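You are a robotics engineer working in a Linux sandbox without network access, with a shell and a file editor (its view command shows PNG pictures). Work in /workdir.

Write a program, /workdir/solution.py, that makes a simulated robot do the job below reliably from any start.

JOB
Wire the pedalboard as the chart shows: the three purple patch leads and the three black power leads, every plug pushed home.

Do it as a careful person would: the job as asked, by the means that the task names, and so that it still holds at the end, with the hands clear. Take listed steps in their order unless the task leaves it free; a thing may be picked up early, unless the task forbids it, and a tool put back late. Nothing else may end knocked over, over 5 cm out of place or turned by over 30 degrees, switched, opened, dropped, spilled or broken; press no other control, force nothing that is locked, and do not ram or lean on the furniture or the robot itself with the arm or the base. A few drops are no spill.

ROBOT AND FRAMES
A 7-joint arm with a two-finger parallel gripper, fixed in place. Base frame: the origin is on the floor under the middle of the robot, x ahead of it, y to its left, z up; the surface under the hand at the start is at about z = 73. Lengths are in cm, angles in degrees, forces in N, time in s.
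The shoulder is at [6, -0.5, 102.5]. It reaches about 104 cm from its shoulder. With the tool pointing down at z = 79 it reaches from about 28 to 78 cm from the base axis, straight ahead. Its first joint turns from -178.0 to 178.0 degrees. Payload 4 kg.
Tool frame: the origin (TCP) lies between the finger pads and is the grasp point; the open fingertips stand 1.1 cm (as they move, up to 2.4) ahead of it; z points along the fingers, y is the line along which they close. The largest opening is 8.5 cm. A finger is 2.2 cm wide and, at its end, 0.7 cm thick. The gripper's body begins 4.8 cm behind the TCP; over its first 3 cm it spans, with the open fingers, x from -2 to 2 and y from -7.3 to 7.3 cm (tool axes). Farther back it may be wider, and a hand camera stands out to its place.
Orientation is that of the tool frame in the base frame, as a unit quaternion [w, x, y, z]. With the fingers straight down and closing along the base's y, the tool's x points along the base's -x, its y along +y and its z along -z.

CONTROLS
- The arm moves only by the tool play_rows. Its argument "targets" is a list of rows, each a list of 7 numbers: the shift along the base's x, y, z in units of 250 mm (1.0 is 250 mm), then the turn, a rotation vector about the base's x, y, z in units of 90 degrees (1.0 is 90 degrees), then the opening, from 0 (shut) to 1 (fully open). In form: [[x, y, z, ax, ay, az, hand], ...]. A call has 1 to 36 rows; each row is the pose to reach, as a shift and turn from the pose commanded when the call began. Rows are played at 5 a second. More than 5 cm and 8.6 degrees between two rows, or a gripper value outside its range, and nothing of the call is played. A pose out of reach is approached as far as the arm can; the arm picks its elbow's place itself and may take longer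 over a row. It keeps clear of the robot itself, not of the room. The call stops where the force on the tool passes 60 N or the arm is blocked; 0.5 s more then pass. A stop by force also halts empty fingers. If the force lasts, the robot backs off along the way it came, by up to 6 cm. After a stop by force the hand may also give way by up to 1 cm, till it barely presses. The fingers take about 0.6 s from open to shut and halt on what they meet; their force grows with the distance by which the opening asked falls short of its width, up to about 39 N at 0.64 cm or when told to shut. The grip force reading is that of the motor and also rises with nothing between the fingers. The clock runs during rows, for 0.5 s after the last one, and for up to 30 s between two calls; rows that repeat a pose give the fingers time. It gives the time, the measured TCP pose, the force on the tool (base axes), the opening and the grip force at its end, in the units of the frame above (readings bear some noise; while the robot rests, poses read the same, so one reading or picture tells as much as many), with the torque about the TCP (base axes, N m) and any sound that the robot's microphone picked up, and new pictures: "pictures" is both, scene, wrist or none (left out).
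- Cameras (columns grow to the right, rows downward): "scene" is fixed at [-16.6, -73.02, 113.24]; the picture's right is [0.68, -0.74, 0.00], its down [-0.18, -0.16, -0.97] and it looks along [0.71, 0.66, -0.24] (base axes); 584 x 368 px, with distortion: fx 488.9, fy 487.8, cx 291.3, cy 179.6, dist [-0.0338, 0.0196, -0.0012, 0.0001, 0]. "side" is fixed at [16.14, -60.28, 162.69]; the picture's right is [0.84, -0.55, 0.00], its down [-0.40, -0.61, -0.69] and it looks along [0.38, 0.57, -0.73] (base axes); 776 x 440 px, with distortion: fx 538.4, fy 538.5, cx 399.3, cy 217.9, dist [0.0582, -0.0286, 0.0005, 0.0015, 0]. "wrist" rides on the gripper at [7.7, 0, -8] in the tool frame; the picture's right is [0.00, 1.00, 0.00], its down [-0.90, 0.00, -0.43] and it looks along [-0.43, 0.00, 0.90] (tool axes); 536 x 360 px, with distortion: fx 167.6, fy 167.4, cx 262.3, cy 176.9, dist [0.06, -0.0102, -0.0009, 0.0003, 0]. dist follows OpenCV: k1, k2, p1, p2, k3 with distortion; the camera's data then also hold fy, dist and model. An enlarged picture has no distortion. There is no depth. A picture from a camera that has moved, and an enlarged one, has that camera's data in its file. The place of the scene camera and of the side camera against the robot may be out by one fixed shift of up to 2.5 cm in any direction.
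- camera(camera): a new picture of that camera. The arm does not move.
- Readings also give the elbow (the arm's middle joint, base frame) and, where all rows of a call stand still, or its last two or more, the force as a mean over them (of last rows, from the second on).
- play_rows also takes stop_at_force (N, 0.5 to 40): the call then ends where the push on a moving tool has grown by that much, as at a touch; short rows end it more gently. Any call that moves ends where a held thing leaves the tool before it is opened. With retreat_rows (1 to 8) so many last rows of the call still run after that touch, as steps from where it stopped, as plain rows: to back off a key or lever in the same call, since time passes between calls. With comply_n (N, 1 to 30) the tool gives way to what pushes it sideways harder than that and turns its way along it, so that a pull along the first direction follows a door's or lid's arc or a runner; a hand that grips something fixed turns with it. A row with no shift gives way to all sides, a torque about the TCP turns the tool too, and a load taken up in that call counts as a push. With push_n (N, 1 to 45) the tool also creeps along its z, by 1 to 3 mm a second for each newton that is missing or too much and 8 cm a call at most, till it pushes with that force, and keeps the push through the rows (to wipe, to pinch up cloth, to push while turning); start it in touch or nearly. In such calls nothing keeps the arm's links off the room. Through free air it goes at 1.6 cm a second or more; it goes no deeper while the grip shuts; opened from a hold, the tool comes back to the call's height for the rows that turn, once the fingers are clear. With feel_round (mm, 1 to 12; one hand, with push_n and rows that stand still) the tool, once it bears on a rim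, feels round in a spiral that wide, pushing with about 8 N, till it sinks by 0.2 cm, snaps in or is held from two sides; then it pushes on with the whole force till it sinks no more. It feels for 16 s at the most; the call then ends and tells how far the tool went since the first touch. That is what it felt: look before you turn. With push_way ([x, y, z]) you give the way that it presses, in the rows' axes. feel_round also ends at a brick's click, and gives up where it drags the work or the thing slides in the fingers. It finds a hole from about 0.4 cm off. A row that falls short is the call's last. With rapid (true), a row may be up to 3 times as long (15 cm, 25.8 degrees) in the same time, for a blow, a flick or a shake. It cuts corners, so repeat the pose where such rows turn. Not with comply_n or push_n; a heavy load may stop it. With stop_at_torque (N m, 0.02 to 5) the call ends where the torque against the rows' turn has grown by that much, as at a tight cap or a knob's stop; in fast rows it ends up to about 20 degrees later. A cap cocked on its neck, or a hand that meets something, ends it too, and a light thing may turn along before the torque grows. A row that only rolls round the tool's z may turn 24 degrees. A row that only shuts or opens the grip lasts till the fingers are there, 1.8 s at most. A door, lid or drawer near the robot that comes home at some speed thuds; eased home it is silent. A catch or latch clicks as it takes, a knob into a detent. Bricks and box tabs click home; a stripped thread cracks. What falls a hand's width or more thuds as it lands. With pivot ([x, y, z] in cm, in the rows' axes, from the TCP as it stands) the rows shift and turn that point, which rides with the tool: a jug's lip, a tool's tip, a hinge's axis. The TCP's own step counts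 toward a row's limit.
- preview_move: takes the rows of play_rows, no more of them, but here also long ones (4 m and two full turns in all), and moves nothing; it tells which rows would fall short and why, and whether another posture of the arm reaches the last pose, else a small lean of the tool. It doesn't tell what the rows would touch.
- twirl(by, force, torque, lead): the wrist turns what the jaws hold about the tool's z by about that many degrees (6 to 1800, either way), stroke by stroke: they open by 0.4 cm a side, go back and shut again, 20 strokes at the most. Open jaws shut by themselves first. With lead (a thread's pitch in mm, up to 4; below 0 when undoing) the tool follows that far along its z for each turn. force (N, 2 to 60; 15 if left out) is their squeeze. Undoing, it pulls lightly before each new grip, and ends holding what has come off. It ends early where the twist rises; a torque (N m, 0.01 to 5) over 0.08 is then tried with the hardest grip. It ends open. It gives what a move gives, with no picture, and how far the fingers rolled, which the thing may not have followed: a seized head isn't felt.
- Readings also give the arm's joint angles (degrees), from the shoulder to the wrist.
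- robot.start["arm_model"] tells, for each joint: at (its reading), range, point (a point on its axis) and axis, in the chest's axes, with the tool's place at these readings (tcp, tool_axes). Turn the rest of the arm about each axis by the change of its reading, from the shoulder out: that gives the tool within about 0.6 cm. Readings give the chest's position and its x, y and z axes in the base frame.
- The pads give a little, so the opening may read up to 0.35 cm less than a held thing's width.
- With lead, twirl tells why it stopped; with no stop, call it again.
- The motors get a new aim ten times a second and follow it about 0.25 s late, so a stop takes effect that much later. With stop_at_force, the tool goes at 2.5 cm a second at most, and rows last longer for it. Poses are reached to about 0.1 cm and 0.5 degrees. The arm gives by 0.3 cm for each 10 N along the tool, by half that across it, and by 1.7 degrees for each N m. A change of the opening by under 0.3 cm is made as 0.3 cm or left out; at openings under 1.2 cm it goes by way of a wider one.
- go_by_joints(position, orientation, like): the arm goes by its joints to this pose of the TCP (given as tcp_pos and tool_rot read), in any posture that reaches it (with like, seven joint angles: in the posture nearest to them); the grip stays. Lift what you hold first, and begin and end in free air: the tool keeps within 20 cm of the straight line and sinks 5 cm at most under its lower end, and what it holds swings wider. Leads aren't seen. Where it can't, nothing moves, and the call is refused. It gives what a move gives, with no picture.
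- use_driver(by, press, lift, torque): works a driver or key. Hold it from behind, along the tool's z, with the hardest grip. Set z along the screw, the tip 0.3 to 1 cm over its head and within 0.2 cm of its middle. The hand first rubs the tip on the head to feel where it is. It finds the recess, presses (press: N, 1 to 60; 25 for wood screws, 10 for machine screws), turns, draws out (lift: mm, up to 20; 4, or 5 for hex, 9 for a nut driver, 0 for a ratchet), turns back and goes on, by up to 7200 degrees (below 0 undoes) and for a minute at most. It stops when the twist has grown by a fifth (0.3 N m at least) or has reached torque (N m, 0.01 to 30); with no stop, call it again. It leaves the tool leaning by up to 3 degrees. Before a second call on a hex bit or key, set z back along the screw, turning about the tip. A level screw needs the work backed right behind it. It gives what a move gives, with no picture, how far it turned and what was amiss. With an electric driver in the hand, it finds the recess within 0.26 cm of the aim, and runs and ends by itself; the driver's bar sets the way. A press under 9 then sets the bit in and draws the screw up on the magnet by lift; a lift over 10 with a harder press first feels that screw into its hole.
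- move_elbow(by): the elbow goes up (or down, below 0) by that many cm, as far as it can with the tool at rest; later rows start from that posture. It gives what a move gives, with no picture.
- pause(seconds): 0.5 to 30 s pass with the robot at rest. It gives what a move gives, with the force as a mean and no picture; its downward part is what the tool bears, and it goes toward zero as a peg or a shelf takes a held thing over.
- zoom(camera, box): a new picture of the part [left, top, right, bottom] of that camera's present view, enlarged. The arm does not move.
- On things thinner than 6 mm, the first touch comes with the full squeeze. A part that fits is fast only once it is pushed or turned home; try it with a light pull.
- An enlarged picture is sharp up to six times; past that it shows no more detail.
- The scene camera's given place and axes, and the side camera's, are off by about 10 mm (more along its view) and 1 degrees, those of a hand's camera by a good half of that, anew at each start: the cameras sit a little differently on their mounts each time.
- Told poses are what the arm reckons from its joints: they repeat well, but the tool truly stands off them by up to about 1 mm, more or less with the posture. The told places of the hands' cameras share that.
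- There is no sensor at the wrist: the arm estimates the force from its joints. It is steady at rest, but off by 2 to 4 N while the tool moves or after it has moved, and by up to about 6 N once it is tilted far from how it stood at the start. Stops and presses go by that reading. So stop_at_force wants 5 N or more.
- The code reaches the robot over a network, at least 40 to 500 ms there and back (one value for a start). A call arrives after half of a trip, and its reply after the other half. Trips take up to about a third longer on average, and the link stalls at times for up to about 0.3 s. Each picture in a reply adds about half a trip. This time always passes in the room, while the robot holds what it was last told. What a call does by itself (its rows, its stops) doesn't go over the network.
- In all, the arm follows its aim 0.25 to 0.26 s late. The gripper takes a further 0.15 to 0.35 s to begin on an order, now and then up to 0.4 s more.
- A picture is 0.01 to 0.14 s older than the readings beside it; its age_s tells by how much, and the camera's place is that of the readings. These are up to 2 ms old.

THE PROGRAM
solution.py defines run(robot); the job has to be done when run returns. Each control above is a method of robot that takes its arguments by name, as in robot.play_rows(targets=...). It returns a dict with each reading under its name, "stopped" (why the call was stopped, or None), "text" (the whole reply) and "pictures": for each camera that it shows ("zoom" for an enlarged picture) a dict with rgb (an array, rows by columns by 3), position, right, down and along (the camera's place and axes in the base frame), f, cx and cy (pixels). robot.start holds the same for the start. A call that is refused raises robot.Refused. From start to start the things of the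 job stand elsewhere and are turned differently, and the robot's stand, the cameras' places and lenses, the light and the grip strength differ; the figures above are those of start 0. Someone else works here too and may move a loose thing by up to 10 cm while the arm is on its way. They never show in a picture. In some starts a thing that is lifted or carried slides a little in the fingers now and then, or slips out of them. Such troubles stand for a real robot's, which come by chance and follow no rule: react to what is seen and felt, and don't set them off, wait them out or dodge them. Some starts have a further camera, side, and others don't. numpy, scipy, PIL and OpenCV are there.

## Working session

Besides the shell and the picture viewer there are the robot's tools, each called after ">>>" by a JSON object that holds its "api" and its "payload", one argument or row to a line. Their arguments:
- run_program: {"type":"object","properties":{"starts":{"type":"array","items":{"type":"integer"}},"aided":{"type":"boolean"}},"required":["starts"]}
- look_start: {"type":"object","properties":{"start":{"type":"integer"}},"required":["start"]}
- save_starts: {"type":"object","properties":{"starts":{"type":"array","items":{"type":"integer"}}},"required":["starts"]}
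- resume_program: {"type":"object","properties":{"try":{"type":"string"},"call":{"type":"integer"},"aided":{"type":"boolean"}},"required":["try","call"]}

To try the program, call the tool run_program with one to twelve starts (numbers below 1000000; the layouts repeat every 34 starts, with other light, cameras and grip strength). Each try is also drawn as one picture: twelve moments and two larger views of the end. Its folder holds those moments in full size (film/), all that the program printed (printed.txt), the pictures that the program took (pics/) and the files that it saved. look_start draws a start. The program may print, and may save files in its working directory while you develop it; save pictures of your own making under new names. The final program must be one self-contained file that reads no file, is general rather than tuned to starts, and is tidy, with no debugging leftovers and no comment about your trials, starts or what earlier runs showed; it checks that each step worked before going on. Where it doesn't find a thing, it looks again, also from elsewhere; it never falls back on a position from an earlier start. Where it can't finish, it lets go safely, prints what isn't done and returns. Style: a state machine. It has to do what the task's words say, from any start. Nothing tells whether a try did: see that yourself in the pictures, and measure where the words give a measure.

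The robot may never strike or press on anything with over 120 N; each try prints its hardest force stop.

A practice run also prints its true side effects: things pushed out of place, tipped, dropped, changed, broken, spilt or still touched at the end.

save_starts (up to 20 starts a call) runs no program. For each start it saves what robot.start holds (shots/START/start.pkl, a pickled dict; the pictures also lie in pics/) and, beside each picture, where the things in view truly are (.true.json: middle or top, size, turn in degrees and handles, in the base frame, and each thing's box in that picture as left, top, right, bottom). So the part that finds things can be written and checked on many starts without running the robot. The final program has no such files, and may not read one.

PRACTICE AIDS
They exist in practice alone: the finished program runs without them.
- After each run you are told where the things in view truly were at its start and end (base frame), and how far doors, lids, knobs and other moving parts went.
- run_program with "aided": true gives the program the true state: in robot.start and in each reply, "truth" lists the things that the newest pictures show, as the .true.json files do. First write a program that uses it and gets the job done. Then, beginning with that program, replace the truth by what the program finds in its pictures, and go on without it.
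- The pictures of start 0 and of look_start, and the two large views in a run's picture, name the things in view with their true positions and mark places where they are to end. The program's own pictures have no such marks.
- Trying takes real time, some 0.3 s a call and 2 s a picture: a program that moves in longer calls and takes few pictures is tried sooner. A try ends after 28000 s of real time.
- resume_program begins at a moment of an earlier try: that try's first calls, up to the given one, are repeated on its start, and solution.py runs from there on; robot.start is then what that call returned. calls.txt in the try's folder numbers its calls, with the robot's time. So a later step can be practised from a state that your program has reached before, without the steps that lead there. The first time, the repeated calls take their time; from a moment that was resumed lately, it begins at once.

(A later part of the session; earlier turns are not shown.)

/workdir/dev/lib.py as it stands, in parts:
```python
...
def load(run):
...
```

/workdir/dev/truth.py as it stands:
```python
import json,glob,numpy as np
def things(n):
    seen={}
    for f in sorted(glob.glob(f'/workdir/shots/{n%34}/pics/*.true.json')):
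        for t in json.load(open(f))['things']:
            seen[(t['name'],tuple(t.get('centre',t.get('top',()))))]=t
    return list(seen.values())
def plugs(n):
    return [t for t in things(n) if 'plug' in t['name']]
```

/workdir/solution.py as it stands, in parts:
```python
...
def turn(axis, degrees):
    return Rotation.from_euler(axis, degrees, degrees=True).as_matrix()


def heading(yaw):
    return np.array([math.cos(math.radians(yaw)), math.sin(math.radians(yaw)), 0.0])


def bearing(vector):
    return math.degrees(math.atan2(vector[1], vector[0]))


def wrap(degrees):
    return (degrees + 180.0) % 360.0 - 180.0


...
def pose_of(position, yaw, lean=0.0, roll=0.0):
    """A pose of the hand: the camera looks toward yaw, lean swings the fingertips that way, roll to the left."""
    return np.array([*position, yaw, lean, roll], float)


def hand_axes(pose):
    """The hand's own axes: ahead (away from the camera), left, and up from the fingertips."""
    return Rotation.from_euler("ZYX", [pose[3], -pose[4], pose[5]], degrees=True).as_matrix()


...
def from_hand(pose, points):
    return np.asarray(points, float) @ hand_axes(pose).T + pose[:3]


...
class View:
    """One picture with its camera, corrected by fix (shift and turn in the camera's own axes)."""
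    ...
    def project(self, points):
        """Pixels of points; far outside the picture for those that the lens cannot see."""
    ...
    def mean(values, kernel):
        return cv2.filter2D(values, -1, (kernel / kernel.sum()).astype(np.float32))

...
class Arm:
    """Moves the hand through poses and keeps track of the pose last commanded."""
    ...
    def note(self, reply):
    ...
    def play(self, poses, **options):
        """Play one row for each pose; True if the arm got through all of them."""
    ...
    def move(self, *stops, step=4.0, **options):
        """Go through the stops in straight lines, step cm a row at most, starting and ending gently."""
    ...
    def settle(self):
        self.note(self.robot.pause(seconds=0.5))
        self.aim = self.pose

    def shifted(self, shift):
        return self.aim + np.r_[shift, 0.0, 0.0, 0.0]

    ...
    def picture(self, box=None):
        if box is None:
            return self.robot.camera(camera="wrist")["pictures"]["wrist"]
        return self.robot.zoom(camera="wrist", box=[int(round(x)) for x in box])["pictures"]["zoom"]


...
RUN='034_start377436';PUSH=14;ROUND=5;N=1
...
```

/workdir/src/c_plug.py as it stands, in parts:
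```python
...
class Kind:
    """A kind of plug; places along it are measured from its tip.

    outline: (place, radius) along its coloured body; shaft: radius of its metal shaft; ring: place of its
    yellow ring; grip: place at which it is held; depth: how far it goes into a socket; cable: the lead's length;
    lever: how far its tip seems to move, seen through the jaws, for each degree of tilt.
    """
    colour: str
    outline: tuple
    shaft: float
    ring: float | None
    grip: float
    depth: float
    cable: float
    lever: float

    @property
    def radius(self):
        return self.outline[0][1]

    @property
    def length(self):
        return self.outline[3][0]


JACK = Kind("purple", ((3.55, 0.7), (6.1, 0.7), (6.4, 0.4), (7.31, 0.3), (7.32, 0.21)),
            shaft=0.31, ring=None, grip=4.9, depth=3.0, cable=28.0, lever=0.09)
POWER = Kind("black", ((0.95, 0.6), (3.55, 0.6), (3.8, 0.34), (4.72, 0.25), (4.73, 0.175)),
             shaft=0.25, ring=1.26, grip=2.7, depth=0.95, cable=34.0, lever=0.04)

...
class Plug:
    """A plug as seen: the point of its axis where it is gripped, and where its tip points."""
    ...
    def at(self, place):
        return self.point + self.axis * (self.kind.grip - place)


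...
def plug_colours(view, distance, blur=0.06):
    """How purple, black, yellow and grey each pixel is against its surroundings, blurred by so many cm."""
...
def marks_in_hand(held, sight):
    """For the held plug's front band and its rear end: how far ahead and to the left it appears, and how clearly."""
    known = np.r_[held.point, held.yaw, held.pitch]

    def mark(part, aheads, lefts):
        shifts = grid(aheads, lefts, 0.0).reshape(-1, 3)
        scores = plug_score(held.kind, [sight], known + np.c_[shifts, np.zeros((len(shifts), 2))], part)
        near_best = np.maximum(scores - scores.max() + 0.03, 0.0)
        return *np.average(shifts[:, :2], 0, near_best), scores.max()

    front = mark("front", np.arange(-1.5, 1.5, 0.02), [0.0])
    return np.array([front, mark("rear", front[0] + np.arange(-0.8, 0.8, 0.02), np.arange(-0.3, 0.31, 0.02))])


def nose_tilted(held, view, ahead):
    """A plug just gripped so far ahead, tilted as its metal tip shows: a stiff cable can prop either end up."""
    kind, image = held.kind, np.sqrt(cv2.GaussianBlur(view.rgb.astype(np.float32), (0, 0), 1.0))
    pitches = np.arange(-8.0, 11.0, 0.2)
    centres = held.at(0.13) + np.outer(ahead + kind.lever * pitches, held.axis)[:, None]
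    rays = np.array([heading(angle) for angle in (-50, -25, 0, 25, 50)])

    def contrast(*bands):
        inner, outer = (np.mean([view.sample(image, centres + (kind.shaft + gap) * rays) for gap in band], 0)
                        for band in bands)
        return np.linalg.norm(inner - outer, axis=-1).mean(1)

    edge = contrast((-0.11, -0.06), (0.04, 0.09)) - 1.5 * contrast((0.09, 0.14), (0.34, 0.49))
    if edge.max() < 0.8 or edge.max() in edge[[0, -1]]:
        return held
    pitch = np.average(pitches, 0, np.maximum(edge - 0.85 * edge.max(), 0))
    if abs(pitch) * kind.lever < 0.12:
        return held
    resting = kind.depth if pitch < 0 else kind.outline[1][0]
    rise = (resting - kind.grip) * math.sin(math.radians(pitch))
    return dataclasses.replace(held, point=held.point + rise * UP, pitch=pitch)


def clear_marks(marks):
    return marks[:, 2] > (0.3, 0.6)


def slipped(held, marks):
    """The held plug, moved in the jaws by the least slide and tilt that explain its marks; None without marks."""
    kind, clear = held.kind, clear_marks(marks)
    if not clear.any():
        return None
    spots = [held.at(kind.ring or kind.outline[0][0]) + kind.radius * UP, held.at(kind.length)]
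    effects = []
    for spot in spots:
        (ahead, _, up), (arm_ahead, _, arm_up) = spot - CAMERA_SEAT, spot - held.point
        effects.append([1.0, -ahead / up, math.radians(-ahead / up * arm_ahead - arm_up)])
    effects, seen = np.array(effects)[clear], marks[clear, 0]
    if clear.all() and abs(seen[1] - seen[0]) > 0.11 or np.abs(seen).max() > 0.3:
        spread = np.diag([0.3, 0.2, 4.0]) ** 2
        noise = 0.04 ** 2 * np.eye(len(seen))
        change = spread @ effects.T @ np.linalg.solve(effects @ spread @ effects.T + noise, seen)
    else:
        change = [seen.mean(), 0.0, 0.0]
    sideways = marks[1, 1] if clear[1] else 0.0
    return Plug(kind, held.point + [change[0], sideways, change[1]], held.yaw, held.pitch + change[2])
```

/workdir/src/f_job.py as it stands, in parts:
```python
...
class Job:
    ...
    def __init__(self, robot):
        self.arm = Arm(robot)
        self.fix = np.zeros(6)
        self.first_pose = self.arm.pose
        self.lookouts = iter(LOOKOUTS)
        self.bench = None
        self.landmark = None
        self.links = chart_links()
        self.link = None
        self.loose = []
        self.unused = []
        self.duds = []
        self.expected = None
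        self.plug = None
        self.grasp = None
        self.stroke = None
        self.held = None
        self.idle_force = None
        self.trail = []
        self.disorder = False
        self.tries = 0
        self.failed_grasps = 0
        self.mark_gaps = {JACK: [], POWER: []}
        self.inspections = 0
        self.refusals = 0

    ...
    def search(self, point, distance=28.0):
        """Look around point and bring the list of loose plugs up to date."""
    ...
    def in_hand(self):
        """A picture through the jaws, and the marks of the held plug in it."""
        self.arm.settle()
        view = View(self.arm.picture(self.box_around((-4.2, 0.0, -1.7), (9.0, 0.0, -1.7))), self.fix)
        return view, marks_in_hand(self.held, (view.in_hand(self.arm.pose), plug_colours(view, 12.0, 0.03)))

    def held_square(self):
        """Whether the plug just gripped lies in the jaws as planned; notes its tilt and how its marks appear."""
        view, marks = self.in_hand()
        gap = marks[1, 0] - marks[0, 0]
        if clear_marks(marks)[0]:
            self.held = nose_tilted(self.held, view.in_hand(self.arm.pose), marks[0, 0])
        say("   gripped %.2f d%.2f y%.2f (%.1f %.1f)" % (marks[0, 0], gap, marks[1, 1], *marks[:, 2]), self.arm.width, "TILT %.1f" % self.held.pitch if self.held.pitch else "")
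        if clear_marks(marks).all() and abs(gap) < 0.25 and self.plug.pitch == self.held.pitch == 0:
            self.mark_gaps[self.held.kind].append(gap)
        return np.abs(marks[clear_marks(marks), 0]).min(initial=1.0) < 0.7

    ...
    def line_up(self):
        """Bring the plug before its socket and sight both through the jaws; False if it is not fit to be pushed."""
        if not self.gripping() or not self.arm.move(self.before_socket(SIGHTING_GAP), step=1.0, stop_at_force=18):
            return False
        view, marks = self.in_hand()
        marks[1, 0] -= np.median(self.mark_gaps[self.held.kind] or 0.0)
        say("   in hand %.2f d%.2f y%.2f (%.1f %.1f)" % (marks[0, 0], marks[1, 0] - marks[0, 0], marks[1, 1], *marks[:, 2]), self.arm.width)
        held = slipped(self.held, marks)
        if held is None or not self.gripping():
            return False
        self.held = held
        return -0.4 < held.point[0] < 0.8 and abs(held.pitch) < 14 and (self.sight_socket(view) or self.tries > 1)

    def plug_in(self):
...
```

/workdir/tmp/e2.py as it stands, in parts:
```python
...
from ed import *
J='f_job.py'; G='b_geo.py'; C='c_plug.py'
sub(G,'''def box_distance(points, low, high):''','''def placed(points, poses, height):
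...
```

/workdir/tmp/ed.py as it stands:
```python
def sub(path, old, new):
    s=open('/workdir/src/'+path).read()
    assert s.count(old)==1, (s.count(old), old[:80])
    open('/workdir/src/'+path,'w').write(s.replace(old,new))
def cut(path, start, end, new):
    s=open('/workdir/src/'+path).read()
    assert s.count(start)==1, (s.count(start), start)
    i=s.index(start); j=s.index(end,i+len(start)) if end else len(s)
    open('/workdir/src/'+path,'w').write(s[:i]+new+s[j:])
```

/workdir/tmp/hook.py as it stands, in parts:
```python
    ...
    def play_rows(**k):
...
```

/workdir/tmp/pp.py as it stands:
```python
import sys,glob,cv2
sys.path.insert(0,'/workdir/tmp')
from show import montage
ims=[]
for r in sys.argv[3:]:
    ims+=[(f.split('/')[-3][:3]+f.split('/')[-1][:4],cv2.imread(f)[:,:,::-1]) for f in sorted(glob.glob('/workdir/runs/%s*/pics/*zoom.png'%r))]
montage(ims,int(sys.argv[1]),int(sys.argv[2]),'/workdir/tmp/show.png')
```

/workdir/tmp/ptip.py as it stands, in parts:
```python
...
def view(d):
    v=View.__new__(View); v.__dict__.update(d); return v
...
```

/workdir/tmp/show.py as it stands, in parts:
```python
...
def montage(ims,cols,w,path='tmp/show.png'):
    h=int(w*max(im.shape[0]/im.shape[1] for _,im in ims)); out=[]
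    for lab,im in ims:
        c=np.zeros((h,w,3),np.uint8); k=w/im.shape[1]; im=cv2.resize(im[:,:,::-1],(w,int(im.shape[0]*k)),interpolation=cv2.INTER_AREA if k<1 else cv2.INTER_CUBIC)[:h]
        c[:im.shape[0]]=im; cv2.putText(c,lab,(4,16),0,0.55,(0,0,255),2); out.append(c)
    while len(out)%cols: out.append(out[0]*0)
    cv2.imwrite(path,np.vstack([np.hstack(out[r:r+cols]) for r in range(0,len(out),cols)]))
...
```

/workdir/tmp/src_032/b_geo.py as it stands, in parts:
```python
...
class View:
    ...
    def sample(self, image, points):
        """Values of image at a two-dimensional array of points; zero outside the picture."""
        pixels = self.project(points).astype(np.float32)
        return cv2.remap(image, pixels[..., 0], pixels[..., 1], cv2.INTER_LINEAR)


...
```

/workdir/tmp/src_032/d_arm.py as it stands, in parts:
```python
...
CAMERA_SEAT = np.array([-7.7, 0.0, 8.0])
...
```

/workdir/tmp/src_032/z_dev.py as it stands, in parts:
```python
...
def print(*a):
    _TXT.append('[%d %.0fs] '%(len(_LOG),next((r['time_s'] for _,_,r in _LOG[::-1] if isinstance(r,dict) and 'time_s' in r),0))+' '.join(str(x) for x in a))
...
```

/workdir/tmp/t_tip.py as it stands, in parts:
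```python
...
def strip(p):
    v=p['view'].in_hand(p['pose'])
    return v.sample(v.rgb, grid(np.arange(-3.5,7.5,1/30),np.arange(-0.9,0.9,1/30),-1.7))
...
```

View /workdir/tmp/show.png

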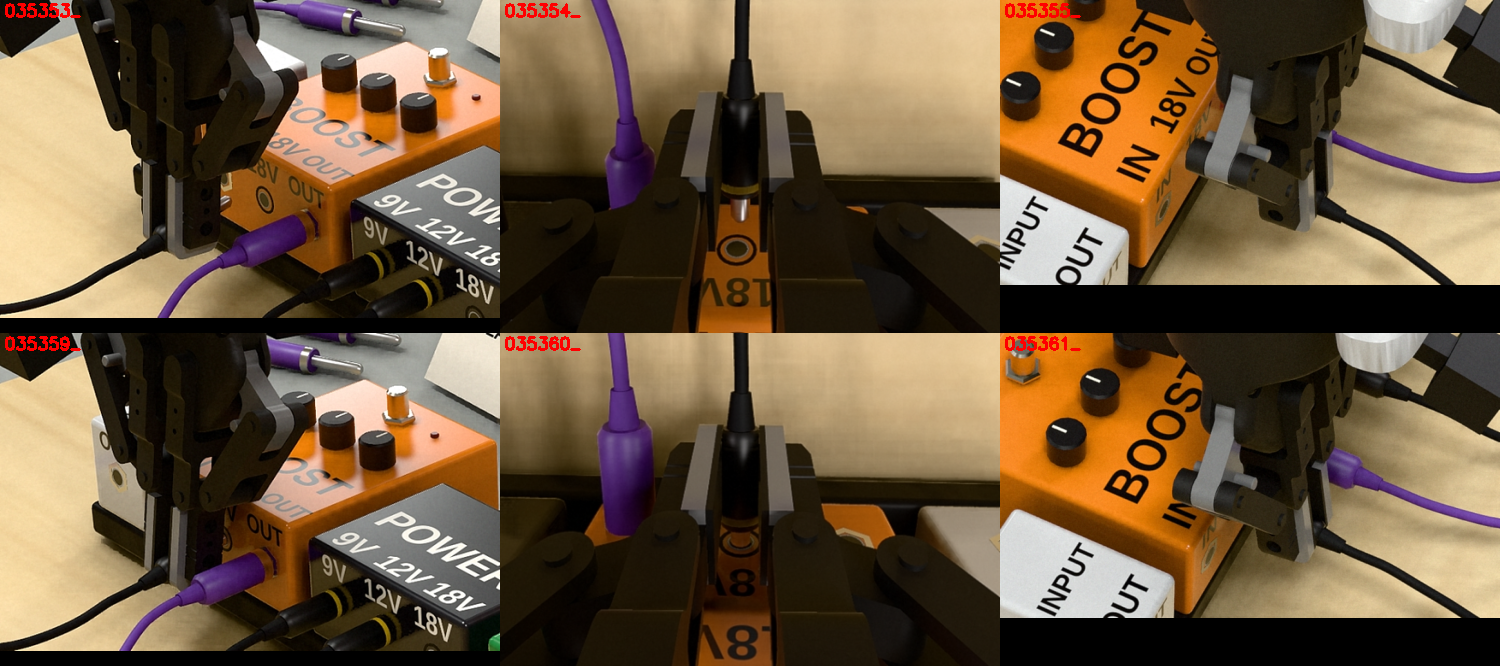

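```bash
cd /workdir && cat > tmp/exp_fr.py <<'E'

import pickle
def run(robot):
    st=robot.start
    first=pickle.load(open('/workdir/runs/%s/log.pkl'%RUN,'rb'))[0][2]; S=pickle.load(open('/workdir/runs/%s/state.pkl'%RUN,'rb'))
    for k in ('arm_model','chest position'): st.setdefault(k,first[k])
    arm=Arm(robot); arm.opening=0.0
    ahead=heading(S['yaw']); p0=arm.pose.copy(); rest=arm.force.copy()
    def tell(*a): print(*a,np.round((arm.pose-p0)[:3]@turn('z',S['yaw'])-[1.5,0,0],2), np.round((arm.pose-p0)[3:],1), np.round((arm.force-rest)@turn('z',S['yaw'])),arm.sounds.strip())
    arm.picture((163,157,363,290))
    arm.move(arm.shifted(1.2*ahead+np.array(OFF)@turn('z',S['yaw']).T),step=0.5)
    r=robot.play_rows(targets=[[0,0,0,0,0,0,0.0]]*3,push_n=PUSH,feel_round=ROUND,push_way=[float(a) for a in ahead])
    arm.note(r); arm.aim=arm.pose
    tell(round(r['time_s']-st['time_s']),r['stopped'],[l for l in r['text'].split('\n') if 'touch' in l or 'felt' in l])
    for k in range(8):
        if 'snap' in arm.sounds: break
        arm.play([arm.shifted(0.15*ahead),arm.shifted(0.3*ahead)]); tell('press')
        if (rest-arm.force)@ahead>18: break
    arm.play([arm.aim - np.r_[ahead,0,0,0] * ((arm.aim - arm.pose)[:3] @ ahead - 0.1)])
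    arm.picture((163,157,363,290))
E
(cat src/[a-e]_*.py; echo "RUN='034_start377436';PUSH=10;ROUND=5;OFF=(0,0,0)"; cat tmp/exp_fr.py) > solution.py
```

```text
(no output)
```

>>> {"api": "resume_program", "payload": {
  "try": "034_start377436",
  "call": 308
}}

```text
start 377436: the program ran to its end; ended at 544 s after 8 calls; force stops 0; side effects: pedal power4 b is still touched; picture: runs/036_start377436/film.png
truly, at the start (base frame, cm): purple patch lead middle [66.4, 33.3, 73.3]; purple jack plug middle [72.3, 24.1, 73.6], turned -159.0 degrees; purple jack plug middle [68.4, 22.5, 73.6], turned -159.0 degrees; purple patch lead middle [44.2, 21.2, 74.5]; purple jack plug middle [55.0, 23.4, 74.8], turned -90.0 degrees; purple jack plug middle [55.0, 19.2, 74.8], turned -90.0 degrees; purple patch lead middle [34.2, 6.7, 74.5]; purple jack plug middle [36.3, -4.1, 74.8], turned 180.0 degrees; purple jack plug middle [32.1, -4.1, 74.8], turned -180.0 degrees; black power lead middle [34.3, -31.4, 74.5]; black power plug middle [32.1, -20.2, 74.8], turned 0.0 degrees; black power plug middle [36.3, -20.2, 74.8], turned 0.0 degrees; black power lead middle [77.7, -42.1, 73.3]; black power plug middle [71.0, -32.9, 73.6], turned 25.0 degrees; black power plug middle [74.8, -31.1, 73.6], turned 25.0 degrees; black power lead middle [45.1, -44.8, 74.5]
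truly, at the end (base frame, cm): purple patch lead middle [66.4, 33.3, 73.3]; purple jack plug middle [72.3, 24.1, 73.6], turned -159.0 degrees; purple jack plug middle [68.4, 22.5, 73.6], turned -159.0 degrees; purple patch lead middle [37.1, -25.2, 76.7]; purple jack plug middle [47.5, -23.2, 78.5], turned -90.0 degrees; purple jack plug middle [47.6, -27.6, 78.5], turned -90.0 degrees; purple patch lead middle [37.9, -9.2, 76.4]; purple jack plug middle [47.5, -1.4, 78.5], turned -90.0 degrees; purple jack plug middle [47.6, -16.9, 78.5], turned -90.0 degrees; black power lead middle [36.4, -12.8, 76.4]; black power plug middle [46.9, -6.1, 78.5], turned -90.0 degrees; black power plug middle [46.9, -20.0, 78.5], turned -90.0 degrees; black power lead middle [34.1, 6.5, 75.8]; black power plug middle [36.9, 20.2, 74.8], turned -15.0 degrees; black power plug middle [46.3, 1.8, 77.8], turned 98.0 degrees; black power lead middle [37.4, -19.9, 76.6]
19 None ['the tool went since the first touch: [0.48, 0.02, -1.08]'] [ 0.66 -0.05 -1.05] [-0.4 -1.3  1. ] [-8.  0. -1.] 
press [ 0.68 -0.04 -1.08] [-0.3 -1.6  0.9] [-13.  -8.   2.] 
press [ 0.72 -0.03 -1.15] [-0.4 -2.   0.9] [-17.  -8.   1.] 
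press [ 0.85 -0.03 -1.36] [-0.2 -2.2  1. ] [-19.  -7.  -1.]
```

```bash
cd /workdir && cat runs/036*/printed.txt | cut -c1-500
```

```text
19 None ['the tool went since the first touch: [0.48, 0.02, -1.08]'] [ 0.66 -0.05 -1.05] [-0.4 -1.3  1. ] [-8.  0. -1.] 
press [ 0.68 -0.04 -1.08] [-0.3 -1.6  0.9] [-13.  -8.   2.] 
press [ 0.72 -0.03 -1.15] [-0.4 -2.   0.9] [-17.  -8.   1.] 
press [ 0.85 -0.03 -1.36] [-0.2 -2.2  1. ] [-19.  -7.  -1.] 
```

```bash
cd /workdir && cat > tmp/exp_tr.py <<'E'

import pickle
def run(robot):
    st=robot.start
    first=pickle.load(open('/workdir/runs/%s/log.pkl'%RUN,'rb'))[0][2]
    for k in ('arm_model','chest position'): st.setdefault(k,first[k])
    arm=Arm(robot); arm.opening=0.0
    arm.picture((163,157,363,290))
    p=dict(first['pictures']['scene']); v=View(p)
    pose=arm.aim.copy(); pose[:3]+=[-6,0,6]; arm.move(pose)
    look=bearing(pose[:3]-v.position)
    yaw=min((look+90,look-90),key=lambda y:abs(wrap(y-pose[3])))
    pose=pose_of(pose[:3],pose[3]+wrap(yaw-pose[3])); arm.move(pose); arm.settle()
    x,y=v.project(from_hand(arm.pose,[0.5,0,-1.0]))
    z=robot.zoom(camera='scene',box=[int(x-36),int(y-24),int(x+36),int(y+24)])
    arm.picture((163,157,363,290))
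    pickle.dump((arm.pose,z),open('side.pkl','wb'))
    print([t for t in z.get('truth',[]) if 'power plug' in str(t)][:8].__repr__()[:1500])
E
(cat src/[a-e]_*.py; echo "RUN='034_start377436'"; cat tmp/exp_tr.py) > solution.py
```

```text
(no output)
```

>>> {"api": "resume_program", "payload": {
  "try": "034_start377436",
  "call": 308,
  "aided": true
}}

```text
start 377436: the program crashed; ended at 521 s after 1 calls; force stops 0; side effects: pedal power4 b is still touched; picture: runs/037_start377436/film.png
truly, at the start (base frame, cm): purple patch lead middle [66.4, 33.3, 73.3]; purple jack plug middle [72.3, 24.1, 73.6], turned -159.0 degrees; purple jack plug middle [68.4, 22.5, 73.6], turned -159.0 degrees; purple patch lead middle [44.2, 21.2, 74.5]; purple jack plug middle [55.0, 23.4, 74.8], turned -90.0 degrees; purple jack plug middle [55.0, 19.2, 74.8], turned -90.0 degrees; purple patch lead middle [34.2, 6.7, 74.5]; purple jack plug middle [36.3, -4.1, 74.8], turned 180.0 degrees; purple jack plug middle [32.1, -4.1, 74.8], turned -180.0 degrees; black power lead middle [34.3, -31.4, 74.5]; black power plug middle [32.1, -20.2, 74.8], turned 0.0 degrees; black power plug middle [36.3, -20.2, 74.8], turned 0.0 degrees; black power lead middle [77.7, -42.1, 73.3]; black power plug middle [71.0, -32.9, 73.6], turned 25.0 degrees; black power plug middle [74.8, -31.1, 73.6], turned 25.0 degrees; black power lead middle [45.1, -44.8, 74.5]
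truly, at the end (base frame, cm): purple patch lead middle [66.4, 33.3, 73.3]; purple jack plug middle [72.3, 24.1, 73.6], turned -159.0 degrees; purple jack plug middle [68.4, 22.5, 73.6], turned -159.0 degrees; purple patch lead middle [37.0, -25.2, 76.7]; purple jack plug middle [47.5, -23.2, 78.5], turned -90.0 degrees; purple jack plug middle [47.6, -27.6, 78.5], turned -90.0 degrees; purple patch lead middle [37.9, -9.2, 76.4]; purple jack plug middle [47.4, -1.4, 78.5], turned -90.0 degrees; purple jack plug middle [47.6, -17.0, 78.5], turned -90.0 degrees; black power lead middle [36.3, -12.9, 76.4]; black power plug middle [46.8, -6.1, 78.5], turned -90.0 degrees; black power plug middle [46.9, -20.1, 78.5], turned -90.0 degrees; black power lead middle [32.9, 7.0, 76.4]; black power plug middle [36.4, 20.5, 74.8], turned 166.0 degrees; black power plug middle [44.2, 1.8, 78.8], turned 94.0 degrees; black power lead middle [37.3, -19.9, 76.6]
Traceback (most recent call last):
  File "solution.py", line 968, in run
    p=dict(first['pictures']['scene']); v=View(p)
                                          ~~~~^^^
  File "solution.py", line 125, in __init__
    self.rgb = picture["rgb"]
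               ~~~~~~~^^^^^^^
KeyError: 'rgb'
```

```bash
cd /workdir && python3 tmp/pp.py 3 530 037
```

```text
(no output)
```

View /workdir/tmp/show.png

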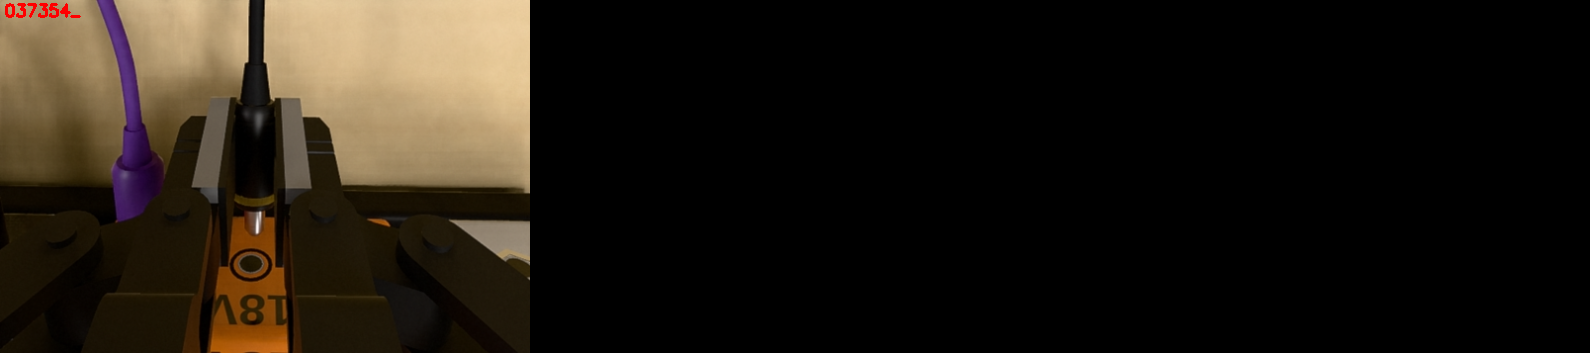

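```bash
cd /workdir && cat > tmp/exp_tr.py <<'E'

import pickle
def run(robot):
    st=robot.start
    first=pickle.load(open('/workdir/runs/034_start377436/log.pkl','rb'))[0][2]
    for k in ('arm_model','chest position'): st.setdefault(k,first[k])
    arm=Arm(robot); arm.opening=0.0
    rng=np.random.default_rng(0); p0=arm.pose.copy(); out=[]
    for i in range(6):
        if i: arm.move(p0+np.r_[rng.uniform(-0.3,0.0,2),i/60,0,0,0]); arm.settle()
        z=robot.camera(camera='wrist')
        T=[t for t in z['truth'] if 'power plug' in t.get('name',str(t))]
        t=min(T,key=lambda t:np.linalg.norm(np.array(t['middle'])-arm.pose[:3]))
        out.append((np.array(t['middle'])-arm.pose[:3])@hand_axes(arm.pose))
    print('middle in hand',np.round(np.mean(out,0),2),'pose',np.round(p0,2))
E
(cat src/[a-e]_*.py; cat tmp/exp_tr.py) > solution.py; for r in 034_start397838 034_start418240 033_start357034 031_start193818; do grep -B3 -A1 -E "in hand" runs/$r/notes.txt | grep -A4 -E "BOOST 18V plug" | cut -c1-100; done; grep gripped runs/034_start377436/notes.txt | awk '{printf "%s ",$4}'; python3 -c "
import json,glob;print(json.load(open(glob.glob('/workdir/shots/*/pics/*wrist*.true.json')[0]))[:1] if 0 else open(glob.glob('/workdir/shots/*/pics/*wrist*.true.json')[0]).read()[:500])"
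```

```text
[306 629s] BOOST 18V plug [  0.7 -39.5   0.6] 77 free 0.00 -0 score 0.93 0.93 
[311 642s]    grasp True [0. 0. 0.] short -0.03 width 1.12
[313 643s]    gripped 0.30 d-0.32 y-0.05 (0.8 0.9) 1.12 TILT 4.8
[322 673s]    in hand 0.21 d0.10 y0.00 (1.0 1.1) 1.08
[322 673s]    socket [0.06 0.03]
[298 556s] BOOST 18V plug [ -0.7 -31.1   0.6] 96 free 0.12 6 score 0.74 0.76 
[303 566s]    grasp True [0. 0. 0.] short -0.08 width 1.12
[305 567s]    gripped 0.44 d0.48 y-0.30 (0.9 0.7) 1.12 TILT 5.7
[314 595s]    in hand 0.18 d-0.01 y0.10 (1.0 1.1) 1.09
[314 595s]    socket [0.05 0.01]
[292 553s] BOOST 18V plug [ -2.  -36.2   0.6] 107 free 0.11 6 score 0.78 0.80 
[297 564s]    grasp True [0. 0. 0.] short -0.04 width 1.12
[299 566s]    gripped 0.43 d0.10 y0.15 (0.8 0.6) 1.12 
[308 594s]    in hand 0.55 d-0.28 y-0.02 (1.0 1.1) 1.12
[308 594s]    socket [0.02 0.05]
[292 559s] BOOST 18V plug [ -0.7 -33.    0.6] 118 free 0.13 5 score 0.75 0.78 
[297 570s]    grasp True [-0.  0.  0.] short -0.02 width 1.08
[299 572s]    gripped 0.50 d-0.55 y0.09 (0.7 0.6) 1.08 
[308 600s]    in hand 0.41 d-0.26 y-0.03 (1.0 1.1) 1.08
[308 600s]    socket [ 0.03 -0.02]
-0.04 0.01 0.07 -0.06 0.06 0.00 -0.07 -0.16 0.37 0.13 0.10 -0.12 -0.01 {"time_s": 0.0, "things": [{"name": "purple patch lead", "centre": [71.6, 45.2, 73.3], "corners": [[72.8, 38.1, 73.6], [76.6, 40.0, 73.6], [70.4, 50.7, 73.2], [67.6, 49.1, 73.2]], "top_z": 73.7, "box": [405, 208, 456, 236]}, {"name": "purple jack plug", "centre": [78.4, 36.5, 73.6], "size": [1.4, 1.4, 6.4], "yaw": -153.0, "tilt": 90, "foot_top_z": [72.7, 74.6], "box": [384, 234, 409, 243]}, {"name": "purple jack plug", "centre": [74.6, 34.6, 73.6], "size": [1.4, 1.4, 6.4], "yaw": -153.0, "tilt":
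```

>>> {"api": "resume_program", "payload": {
  "try": "034_start377436",
  "call": 308,
  "aided": true
}}

```text
start 377436: the program crashed; ended at 521 s after 1 calls; force stops 0; side effects: pedal power4 b is still touched; picture: runs/038_start377436/film.png
truly, at the start (base frame, cm): purple patch lead middle [66.4, 33.3, 73.3]; purple jack plug middle [72.3, 24.1, 73.6], turned -159.0 degrees; purple jack plug middle [68.4, 22.5, 73.6], turned -159.0 degrees; purple patch lead middle [44.2, 21.2, 74.5]; purple jack plug middle [55.0, 23.4, 74.8], turned -90.0 degrees; purple jack plug middle [55.0, 19.2, 74.8], turned -90.0 degrees; purple patch lead middle [34.2, 6.7, 74.5]; purple jack plug middle [36.3, -4.1, 74.8], turned 180.0 degrees; purple jack plug middle [32.1, -4.1, 74.8], turned -180.0 degrees; black power lead middle [34.3, -31.4, 74.5]; black power plug middle [32.1, -20.2, 74.8], turned 0.0 degrees; black power plug middle [36.3, -20.2, 74.8], turned 0.0 degrees; black power lead middle [77.7, -42.1, 73.3]; black power plug middle [71.0, -32.9, 73.6], turned 25.0 degrees; black power plug middle [74.8, -31.1, 73.6], turned 25.0 degrees; black power lead middle [45.1, -44.8, 74.5]
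truly, at the end (base frame, cm): purple patch lead middle [66.4, 33.3, 73.3]; purple jack plug middle [72.3, 24.1, 73.6], turned -159.0 degrees; purple jack plug middle [68.4, 22.5, 73.6], turned -159.0 degrees; purple patch lead middle [37.0, -25.2, 76.7]; purple jack plug middle [47.5, -23.2, 78.5], turned -90.0 degrees; purple jack plug middle [47.6, -27.6, 78.5], turned -90.0 degrees; purple patch lead middle [37.9, -9.2, 76.4]; purple jack plug middle [47.4, -1.4, 78.5], turned -90.0 degrees; purple jack plug middle [47.6, -17.0, 78.5], turned -90.0 degrees; black power lead middle [36.3, -12.9, 76.4]; black power plug middle [46.8, -6.1, 78.5], turned -90.0 degrees; black power plug middle [46.9, -20.1, 78.5], turned -90.0 degrees; black power lead middle [32.9, 7.0, 76.4]; black power plug middle [36.4, 20.5, 74.8], turned 166.0 degrees; black power plug middle [44.2, 1.8, 78.8], turned 94.0 degrees; black power lead middle [37.3, -19.9, 76.6]
Traceback (most recent call last):
  File "solution.py", line 971, in run
    t=min(T,key=lambda t:np.linalg.norm(np.array(t['middle'])-arm.pose[:3]))
  File "solution.py", line 971, in <lambda>
    t=min(T,key=lambda t:np.linalg.norm(np.array(t['middle'])-arm.pose[:3]))
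                                                 ~^^^^^^^^^^
KeyError: 'middle'
```

```bash
cd /workdir && sed -i "s/t\['middle'\]/t['centre']/g; s/print('middle in hand'/print('tilt',t.get('tilt'),t.get('size'),t.get('foot_top_z'),'middle in hand'/" tmp/exp_tr.py && (cat src/[a-e]_*.py; cat tmp/exp_tr.py) > solution.py
```

```text
(no output)
```

>>> {"api": "resume_program", "payload": {
  "try": "034_start377436",
  "call": 308,
  "aided": true
}}

```text
start 377436: the program ran to its end; ended at 531 s after 16 calls; force stops 0; side effects: pedal power4 b is still touched; picture: runs/039_start377436/film.png
truly, at the start (base frame, cm): purple patch lead middle [66.4, 33.3, 73.3]; purple jack plug middle [72.3, 24.1, 73.6], turned -159.0 degrees; purple jack plug middle [68.4, 22.5, 73.6], turned -159.0 degrees; purple patch lead middle [44.2, 21.2, 74.5]; purple jack plug middle [55.0, 23.4, 74.8], turned -90.0 degrees; purple jack plug middle [55.0, 19.2, 74.8], turned -90.0 degrees; purple patch lead middle [34.2, 6.7, 74.5]; purple jack plug middle [36.3, -4.1, 74.8], turned 180.0 degrees; purple jack plug middle [32.1, -4.1, 74.8], turned -180.0 degrees; black power lead middle [34.3, -31.4, 74.5]; black power plug middle [32.1, -20.2, 74.8], turned 0.0 degrees; black power plug middle [36.3, -20.2, 74.8], turned 0.0 degrees; black power lead middle [77.7, -42.1, 73.3]; black power plug middle [71.0, -32.9, 73.6], turned 25.0 degrees; black power plug middle [74.8, -31.1, 73.6], turned 25.0 degrees; black power lead middle [45.1, -44.8, 74.5]
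truly, at the end (base frame, cm): purple patch lead middle [66.4, 33.3, 73.3]; purple jack plug middle [72.3, 24.1, 73.6], turned -159.0 degrees; purple jack plug middle [68.4, 22.5, 73.6], turned -159.0 degrees; purple patch lead middle [37.0, -25.2, 76.7]; purple jack plug middle [47.5, -23.2, 78.5], turned -90.0 degrees; purple jack plug middle [47.6, -27.6, 78.5], turned -90.0 degrees; purple patch lead middle [37.9, -9.2, 76.4]; purple jack plug middle [47.4, -1.4, 78.5], turned -90.0 degrees; purple jack plug middle [47.6, -17.0, 78.5], turned -90.0 degrees; black power lead middle [36.3, -12.9, 76.4]; black power plug middle [46.8, -6.1, 78.5], turned -90.0 degrees; black power plug middle [46.9, -20.1, 78.5], turned -90.0 degrees; black power lead middle [32.7, 7.0, 76.4]; black power plug middle [36.4, 20.3, 74.8], turned 164.0 degrees; black power plug middle [44.1, 1.8, 78.9], turned 94.0 degrees; black power lead middle [37.3, -19.9, 76.6]
tilt 100 [1.2, 1.2, 3.8] [77.8, 80.0] middle in hand [ 0.75  0.02 -1.47] pose [43.64  1.81 80.35  0.35 -6.07  0.13]
```

```bash
cd /workdir && cat > tmp/ov.py <<'E'
import sys; sys.path.insert(0,'/workdir/dev')
from lib import *
L,S,P,row=load('034_start377436'); by={p['i']:p for p in P}
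ims=[]
for c,pitches in((309,(4,10,16)),(300,(8,16))):
  p=by[c]; v=p['view'].in_hand(p['pose'])
  for pitch in pitches:
    pl=Plug(POWER,np.zeros(3),0.0,pitch); pl.point=np.array([0.75,0.02,-1.47])-0.8*pl.axis
    im=cv2.resize(np.clip((v.rgb/255.)**0.6*255,0,255).astype(np.uint8),None,fx=4,fy=4,interpolation=cv2.INTER_CUBIC)
    up=np.cross(pl.axis,[0,1,0])
    for place,r in((0,0.05),(0.25,0.25),(0.95,0.6),(1.26,0.6),(3.55,0.6),(4.72,0.25)):
        pts=[pl.at(place)+r*(np.cos(a)*up+np.sin(a)*np.array([0,1,0])) for a in np.linspace(-1.57,1.57,13)]
        for x,y in (v.project(pts)+0.5)*4-0.5: cv2.circle(im,(int(x),int(y)),2,(0,255,0),-1)
    x,y=(v.project(pl.point)*4).astype(int); ims.append((f'{c} {pitch}',im[max(y-330,0):y+400,x-160:x+160]))
montage(ims,5,300,'/workdir/tmp/show.png')
E
python3 tmp/ov.py
```

```text
(no output)
```

View /workdir/tmp/show.png

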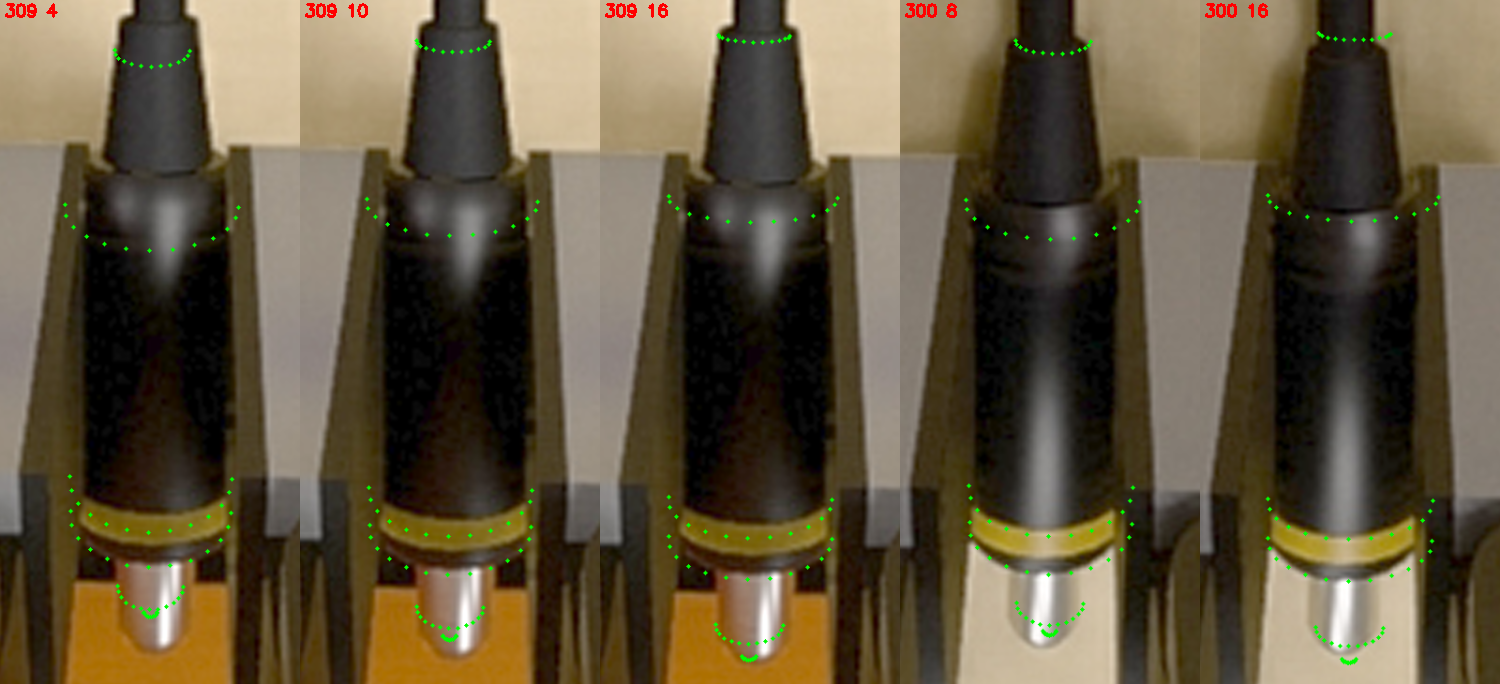

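```bash
cd /workdir/tmp && cat > ptip6.py <<'E'
from ptip import *
def tip(v,ahead,mode):
    image = np.sqrt(cv2.GaussianBlur(v.rgb.astype(np.float32), (0, 0), 1.0)); shifts = np.arange(-0.26, 0.55, 0.02)
    centres = held.at(0.13) + np.outer(ahead + shifts, held.axis)[:, None]; rays = np.array([heading(angle) for angle in (-50, -25, 0, 25, 50)])
    def contrast(*bands):
        inner, outer = (np.mean([v.sample(image, centres + (.25+radius) * rays) for radius in band], 0) for band in bands)
        return np.linalg.norm(inner - outer, axis=-1).mean(1)
    e=contrast((-0.11, -0.06), (0.04, 0.09))-mode*contrast((0.09, 0.14), (0.34, 0.49))
    return np.average(shifts,0,np.maximum(e-e.max()+0.15*abs(e.max()),0)),e.max()*(e.max() not in e[[0,-1]])
for mode in(0.5,1,1.5):
    G=np.array([tip(view(o['grip']),o['mgrip'][0,0],mode) for o in D]); H=np.array([tip(view(o['hand']),o['mhand'][0,0],mode) for o in D])
    for thr in(0.5,0.8,1.2):
        k=(G[:,1]>1.2)&(H[:,1]>thr); print(mode,thr,(G[:,1]>thr).sum(),(H[:,1]>thr).sum(),np.percentile((H-G)[k,0],[0,2,10,50,90,98,100]))
gap=np.array([[o[k][1,0]-o[k][0,0] for k in('mgrip','mhand')] for o in D]); runs=np.array([o['run'] for o in D])
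G=np.array([tip(view(o['grip']),o['mgrip'][0,0],1.5) for o in D]); lev=(G[:,1]>0.8)&(np.abs(G[:,0]+0.02)<0.05)
print('level: tip',np.percentile(G[lev,0],[10,50,90]),'gap grip',np.percentile(gap[lev,0],[2,10,50,90,98]),'gap hand',np.percentile(gap[lev,1],[2,10,50,90,98]))
med=np.array([np.median(gap[lev&(runs==r),1]) for r in set(runs[lev])]); print('per-run hand baseline',np.percentile(med,[0,10,50,90,100]))
E
python3 ptip6.py
```

```text
0.5 0.5 414 300 [-0.32 -0.23 -0.18 -0.    0.14  0.52  0.68]
0.5 0.8 393 284 [-0.32 -0.23 -0.18  0.    0.18  0.52  0.68]
0.5 1.2 336 226 [-0.32 -0.24 -0.19  0.    0.31  0.53  0.68]
1 0.5 334 310 [-0.27 -0.2  -0.17 -0.02  0.04  0.22  0.5 ]
1 0.8 294 253 [-0.27 -0.21 -0.17 -0.02  0.04  0.17  0.48]
1 1.2 242 158 [-0.27 -0.21 -0.17 -0.02  0.05  0.29  0.48]
1.5 0.5 261 243 [-0.27 -0.2  -0.15 -0.01  0.05  0.34  0.49]
1.5 0.8 224 179 [-0.27 -0.22 -0.16 -0.01  0.06  0.37  0.49]
1.5 1.2 184 93 [-0.27 -0.2  -0.17 -0.01  0.11  0.34  0.4 ]
level: tip [-0.04 -0.02  0.01] gap grip [-0.18 -0.15 -0.12 -0.07 -0.  ] gap hand [-0.25 -0.1  -0.02  0.01  0.04]
per-run hand baseline [-0.21 -0.06 -0.03  0.01  0.03]
```

```bash
cd /workdir && python3 - <<'E'
import glob,re,numpy as np
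R=[]
for f in sorted(glob.glob('runs/0[23]*/notes.txt')):
    if f[5:8] not in('024','025','031','033','034','023'): continue
    g={'J':[],'P':[]};h={'J':[],'P':[]};kind=None;hist={'J':[],'P':[]}
    for l in open(f):
        m=re.match(r'\[(\d+) \d+s\] (\w+ \w+) plug ',l)
        if m: kind='P' if m[2].endswith('V') else 'J'; prop='PROP' in l
        m=re.search(r'gripped (\S+) d(\S+) y\S+ \((\S+) (\S+)\)',l)
        if m and float(m[3])>0.3 and float(m[4])>0.6 and abs(float(m[2]))<0.25 and not prop and 'TILT' not in l: g[kind].append(float(m[2]))
        m=re.search(r'in hand (\S+) d(\S+)',l)
        if m: h[kind].append(float(m[2])+np.median(g[kind] or 0))
    if all(len(x)>2 for x in [*g.values(),*h.values()]): R.append((f[5:-10],[np.median(x) for x in(g['J'],h['J'],g['P'],h['P'])],[np.array(h[k])-np.median(h[k]) for k in 'JP']))
A=np.array([r[1] for r in R]); np.set_printoptions(precision=2,suppress=True)
print(len(A)); print(np.percentile(A,[0,10,50,90,100],axis=0)); print(np.corrcoef(A.T))
print('J hand-grip',np.percentile(A[:,1]-A[:,0],[0,10,50,90,100]),'P',np.percentile(A[:,3]-A[:,2],[0,10,50,90,100]))
for k in(0,1): print('within',np.percentile(np.concatenate([r[2][k] for r in R]),[1,5,25,75,95,99]))
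print([(r[0],np.round(r[1],2)) for r in R if abs(r[1][3]+0.03)>0.07 or abs(r[1][1])>0.12])
E
```

```text
58
[[-0.09 -0.09 -0.23 -0.24]
 [-0.08 -0.05 -0.22 -0.15]
 [-0.04 -0.02 -0.19 -0.11]
 [-0.01  0.02 -0.17 -0.07]
 [ 0.02  0.07 -0.14 -0.04]]
[[1.   0.62 0.34 0.6 ]
 [0.62 1.   0.31 0.36]
 [0.34 0.31 1.   0.57]
 [0.6  0.36 0.57 1.  ]]
J hand-grip [-0.06 -0.    0.03  0.05  0.08] P [-0.05  0.05  0.08  0.11  0.13]
within [-0.18 -0.1  -0.02  0.02  0.06  0.1 ]
within [-0.33 -0.24 -0.03  0.02  0.09  0.15]
[('023_start34', array([-0.08, -0.08, -0.2 , -0.16])), ('023_start42', array([-0.09, -0.01, -0.22, -0.24])), ('023_start46', array([-0.02,  0.  , -0.17, -0.1 ])), ('023_start47', array([-0.04, -0.01, -0.2 , -0.11])), ('023_start53', array([-0.08, -0.04, -0.18, -0.11])), ('023_start54', array([-0.08, -0.05, -0.19, -0.14])), ('024_start55', array([-0.03,  0.  , -0.2 , -0.12])), ('024_start59', array([-0.04, -0.02, -0.23, -0.15])), ('024_start61', array([-0.04, -0.02, -0.21, -0.12])), ('024_start65', array([-0.04, -0.04, -0.19, -0.16])), ('024_start67', array([-0.04, -0.01, -0.2 , -0.11])), ('025_start1020', array([-0.02,  0.  , -0.2 , -0.12])), ('025_start102009', array([-0.06, -0.06, -0.2 , -0.12])), ('025_start112210', array([-0.03, -0.05, -0.22, -0.16])), ('025_start122411', array([-0.05,  0.01, -0.21, -0.1 ])), ('025_start30602', array([-0.08, -0.07, -0.22, -0.15])), ('025_start40803', array([-0.06, -0.04, -0.19, -0.11])), ('025_start51004', array([-0.03,  0.01, -0.18, -0.1 ])), ('025_start81607', array([-0.06, -0.05, -0.2 , -0.14])), ('025_start91808', array([-0.04, -0.02, -0.19, -0.12])), ('031_start153014', array([-0.04, -0.02, -0.2 , -0.11])), ('031_start183617', array([-0.06, -0.02, -0.23, -0.13])), ('031_start204019', array([-0.04,  0.02, -0.19, -0.12])), ('031_start224421',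 array([-0.08,  0.  , -0.19, -0.24])), ('031_start244823', array([-0.04, -0.01, -0.19, -0.12])), ('033_start306029', array([-0.03,  0.01, -0.22, -0.17])), ('033_start357034', array([-0.02,  0.  , -0.18, -0.12])), ('034_start377436', array([-0.06, -0.02, -0.18, -0.21])), ('034_start387637', array([-0.04, -0.05, -0.2 , -0.12])), ('034_start397838', array([-0.04, -0.02, -0.21, -0.13])), ('034_start408039', array([-0.04, -0.04, -0.22, -0.15])), ('034_start438642', array([-0.04, -0.02, -0.16, -0.11])), ('034_start448843', array([-0.03, -0.03, -0.2 , -0.12])), ('034_start459044', array([-0.05, -0.02, -0.2 , -0.12])), ('034_start479446', array([-0.08, -0.04, -0.22, -0.14])), ('034_start489647', array([-0.07, -0.04, -0.19, -0.13]))]
```

```bash
cd /workdir/tmp && python3 - <<'E'
from ed import *
sub('c_plug.py','''    lever: how far its tip seems to move, seen through the jaws, for each degree of tilt.
''','''    seen through the jaws, its rear end seems longer by tail, and its tip moves by lever for each degree of tilt.
''')
sub('c_plug.py','''    lever: float
''','''    tail: float
    lever: float
''')
sub('c_plug.py','lever=0.09)','tail=0.02, lever=0.09)')
sub('c_plug.py','lever=0.04)','tail=0.11, lever=0.03)')
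sub('c_plug.py','''    return np.array([front, mark("rear", front[0] + np.arange(-0.8, 0.8, 0.02), np.arange(-0.3, 0.31, 0.02))])
''','''    rear = mark("rear", front[0] + np.arange(-0.8, 0.8, 0.02), np.arange(-0.3, 0.31, 0.02))
    return np.array([front, np.add(rear, [held.kind.tail, 0.0, 0.0])])
''')
sub('c_plug.py','np.arange(-8.0, 11.0, 0.2)','np.arange(-9.0, 0.55 / kind.lever, 0.2)')
cut('c_plug.py','    spots = [held.at(kind.ring or',None,'''
    def moved(ahead, up=0.0, pitch=0.0):
        return Plug(kind, held.point + [ahead, marks[1, 1] * clear[1], up], held.yaw, held.pitch + pitch)

    def spots(plug):
        band = plug.at(kind.ring or kind.outline[0][0]) + kind.radius * np.cross(plug.axis, heading(plug.yaw + 90))
        return (np.array([band, plug.at(kind.length)]) - CAMERA_SEAT)[clear].T

    seen, (ahead, _, below) = marks[clear, 0], spots(held)
    if np.ptp(seen) < 0.11 and np.abs(seen).max() < 0.3:
        return moved(seen.mean())

    def misfit(change):
        new_ahead, _, new_below = spots(moved(*change))
        return np.r_[change / [0.2, 0.08, 6.0], (new_ahead * below / new_below - ahead - seen) / 0.03]

    return moved(*least_squares(misfit, np.zeros(3)).x)

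''')
sub('f_job.py','''        self.mark_gaps = {JACK: [], POWER: []}
''','')
sub('f_job.py','''        marks[1, 0] -= np.median(self.mark_gaps[self.held.kind] or 0.0)
''','')
cut('f_job.py','    def held_square','        return np.abs(marks[clear','''    def held_square(self):
        """Whether the plug just gripped lies in the jaws as planned; notes its tilt."""
        view, marks = self.in_hand()
        if clear_marks(marks)[0]:
            self.held = nose_tilted(self.held, view.in_hand(self.arm.pose), marks[0, 0])
        say("   gripped %.2f d%.2f y%.2f (%.1f %.1f)" % (marks[0, 0], marks[1, 0] - marks[0, 0], marks[1, 1], *marks[:, 2]), self.arm.width, "TILT %.1f" % self.held.pitch if self.held.pitch else "")
''')
sub('f_job.py','''        self.held = held
        return -0.4''','''        self.held = held
        say("   HELD %.2f %.2f %.2f %.1f" % (*held.point, held.pitch))
        return -0.4''')
E
cat > ptip7.py <<'E'
import sys; sys.path.insert(0,'/workdir/dev')
from lib import *
L,S,P,row=load('034_start377436'); by={p['i']:p for p in P}
held=Plug(POWER,np.array([0,0,-1.84]),0.0)
for c in(300,309,317,325,333,342):
    p=by[c]; v=p['view'].in_hand(p['pose']); m=marks_in_hand(held,(v,plug_colours(v,12.0,0.03)))
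    held=nose_tilted(held,v,m[0,0]) if c==300 else slipped(held,m)
    print(c,m[:,0],'middle',held.at(1.9),'pitch %.1f'%held.pitch,'tip',held.at(0))
t=Plug(POWER,np.zeros(3),0.0,16.); print('true tip',np.array([0.75,0.02,-1.47])+1.9*t.axis)
E
python3 ptip7.py
```

```text
300 [0.37 0.07] middle [ 0.79  0.   -1.61] pitch 8.1 tip [ 2.67  0.   -1.34]
309 [0.09 0.  ] middle [ 0.84  0.05 -1.61] pitch 8.1 tip [ 2.72  0.05 -1.34]
317 [ 0.1  -0.05] middle [ 0.84  0.08 -1.5 ] pitch 13.8 tip [ 2.69  0.08 -1.05]
325 [-0.01 -0.1 ] middle [ 0.79  0.06 -1.5 ] pitch 13.8 tip [ 2.63  0.06 -1.05]
333 [ 0.08 -0.04] middle [ 0.76  0.1  -1.38] pitch 19.3 tip [ 2.55  0.1  -0.75]
342 [-0.15 -0.12] middle [ 0.63  0.06 -1.38] pitch 19.3 tip [ 2.42  0.06 -0.75]
true tip [ 2.58  0.02 -0.95]
```

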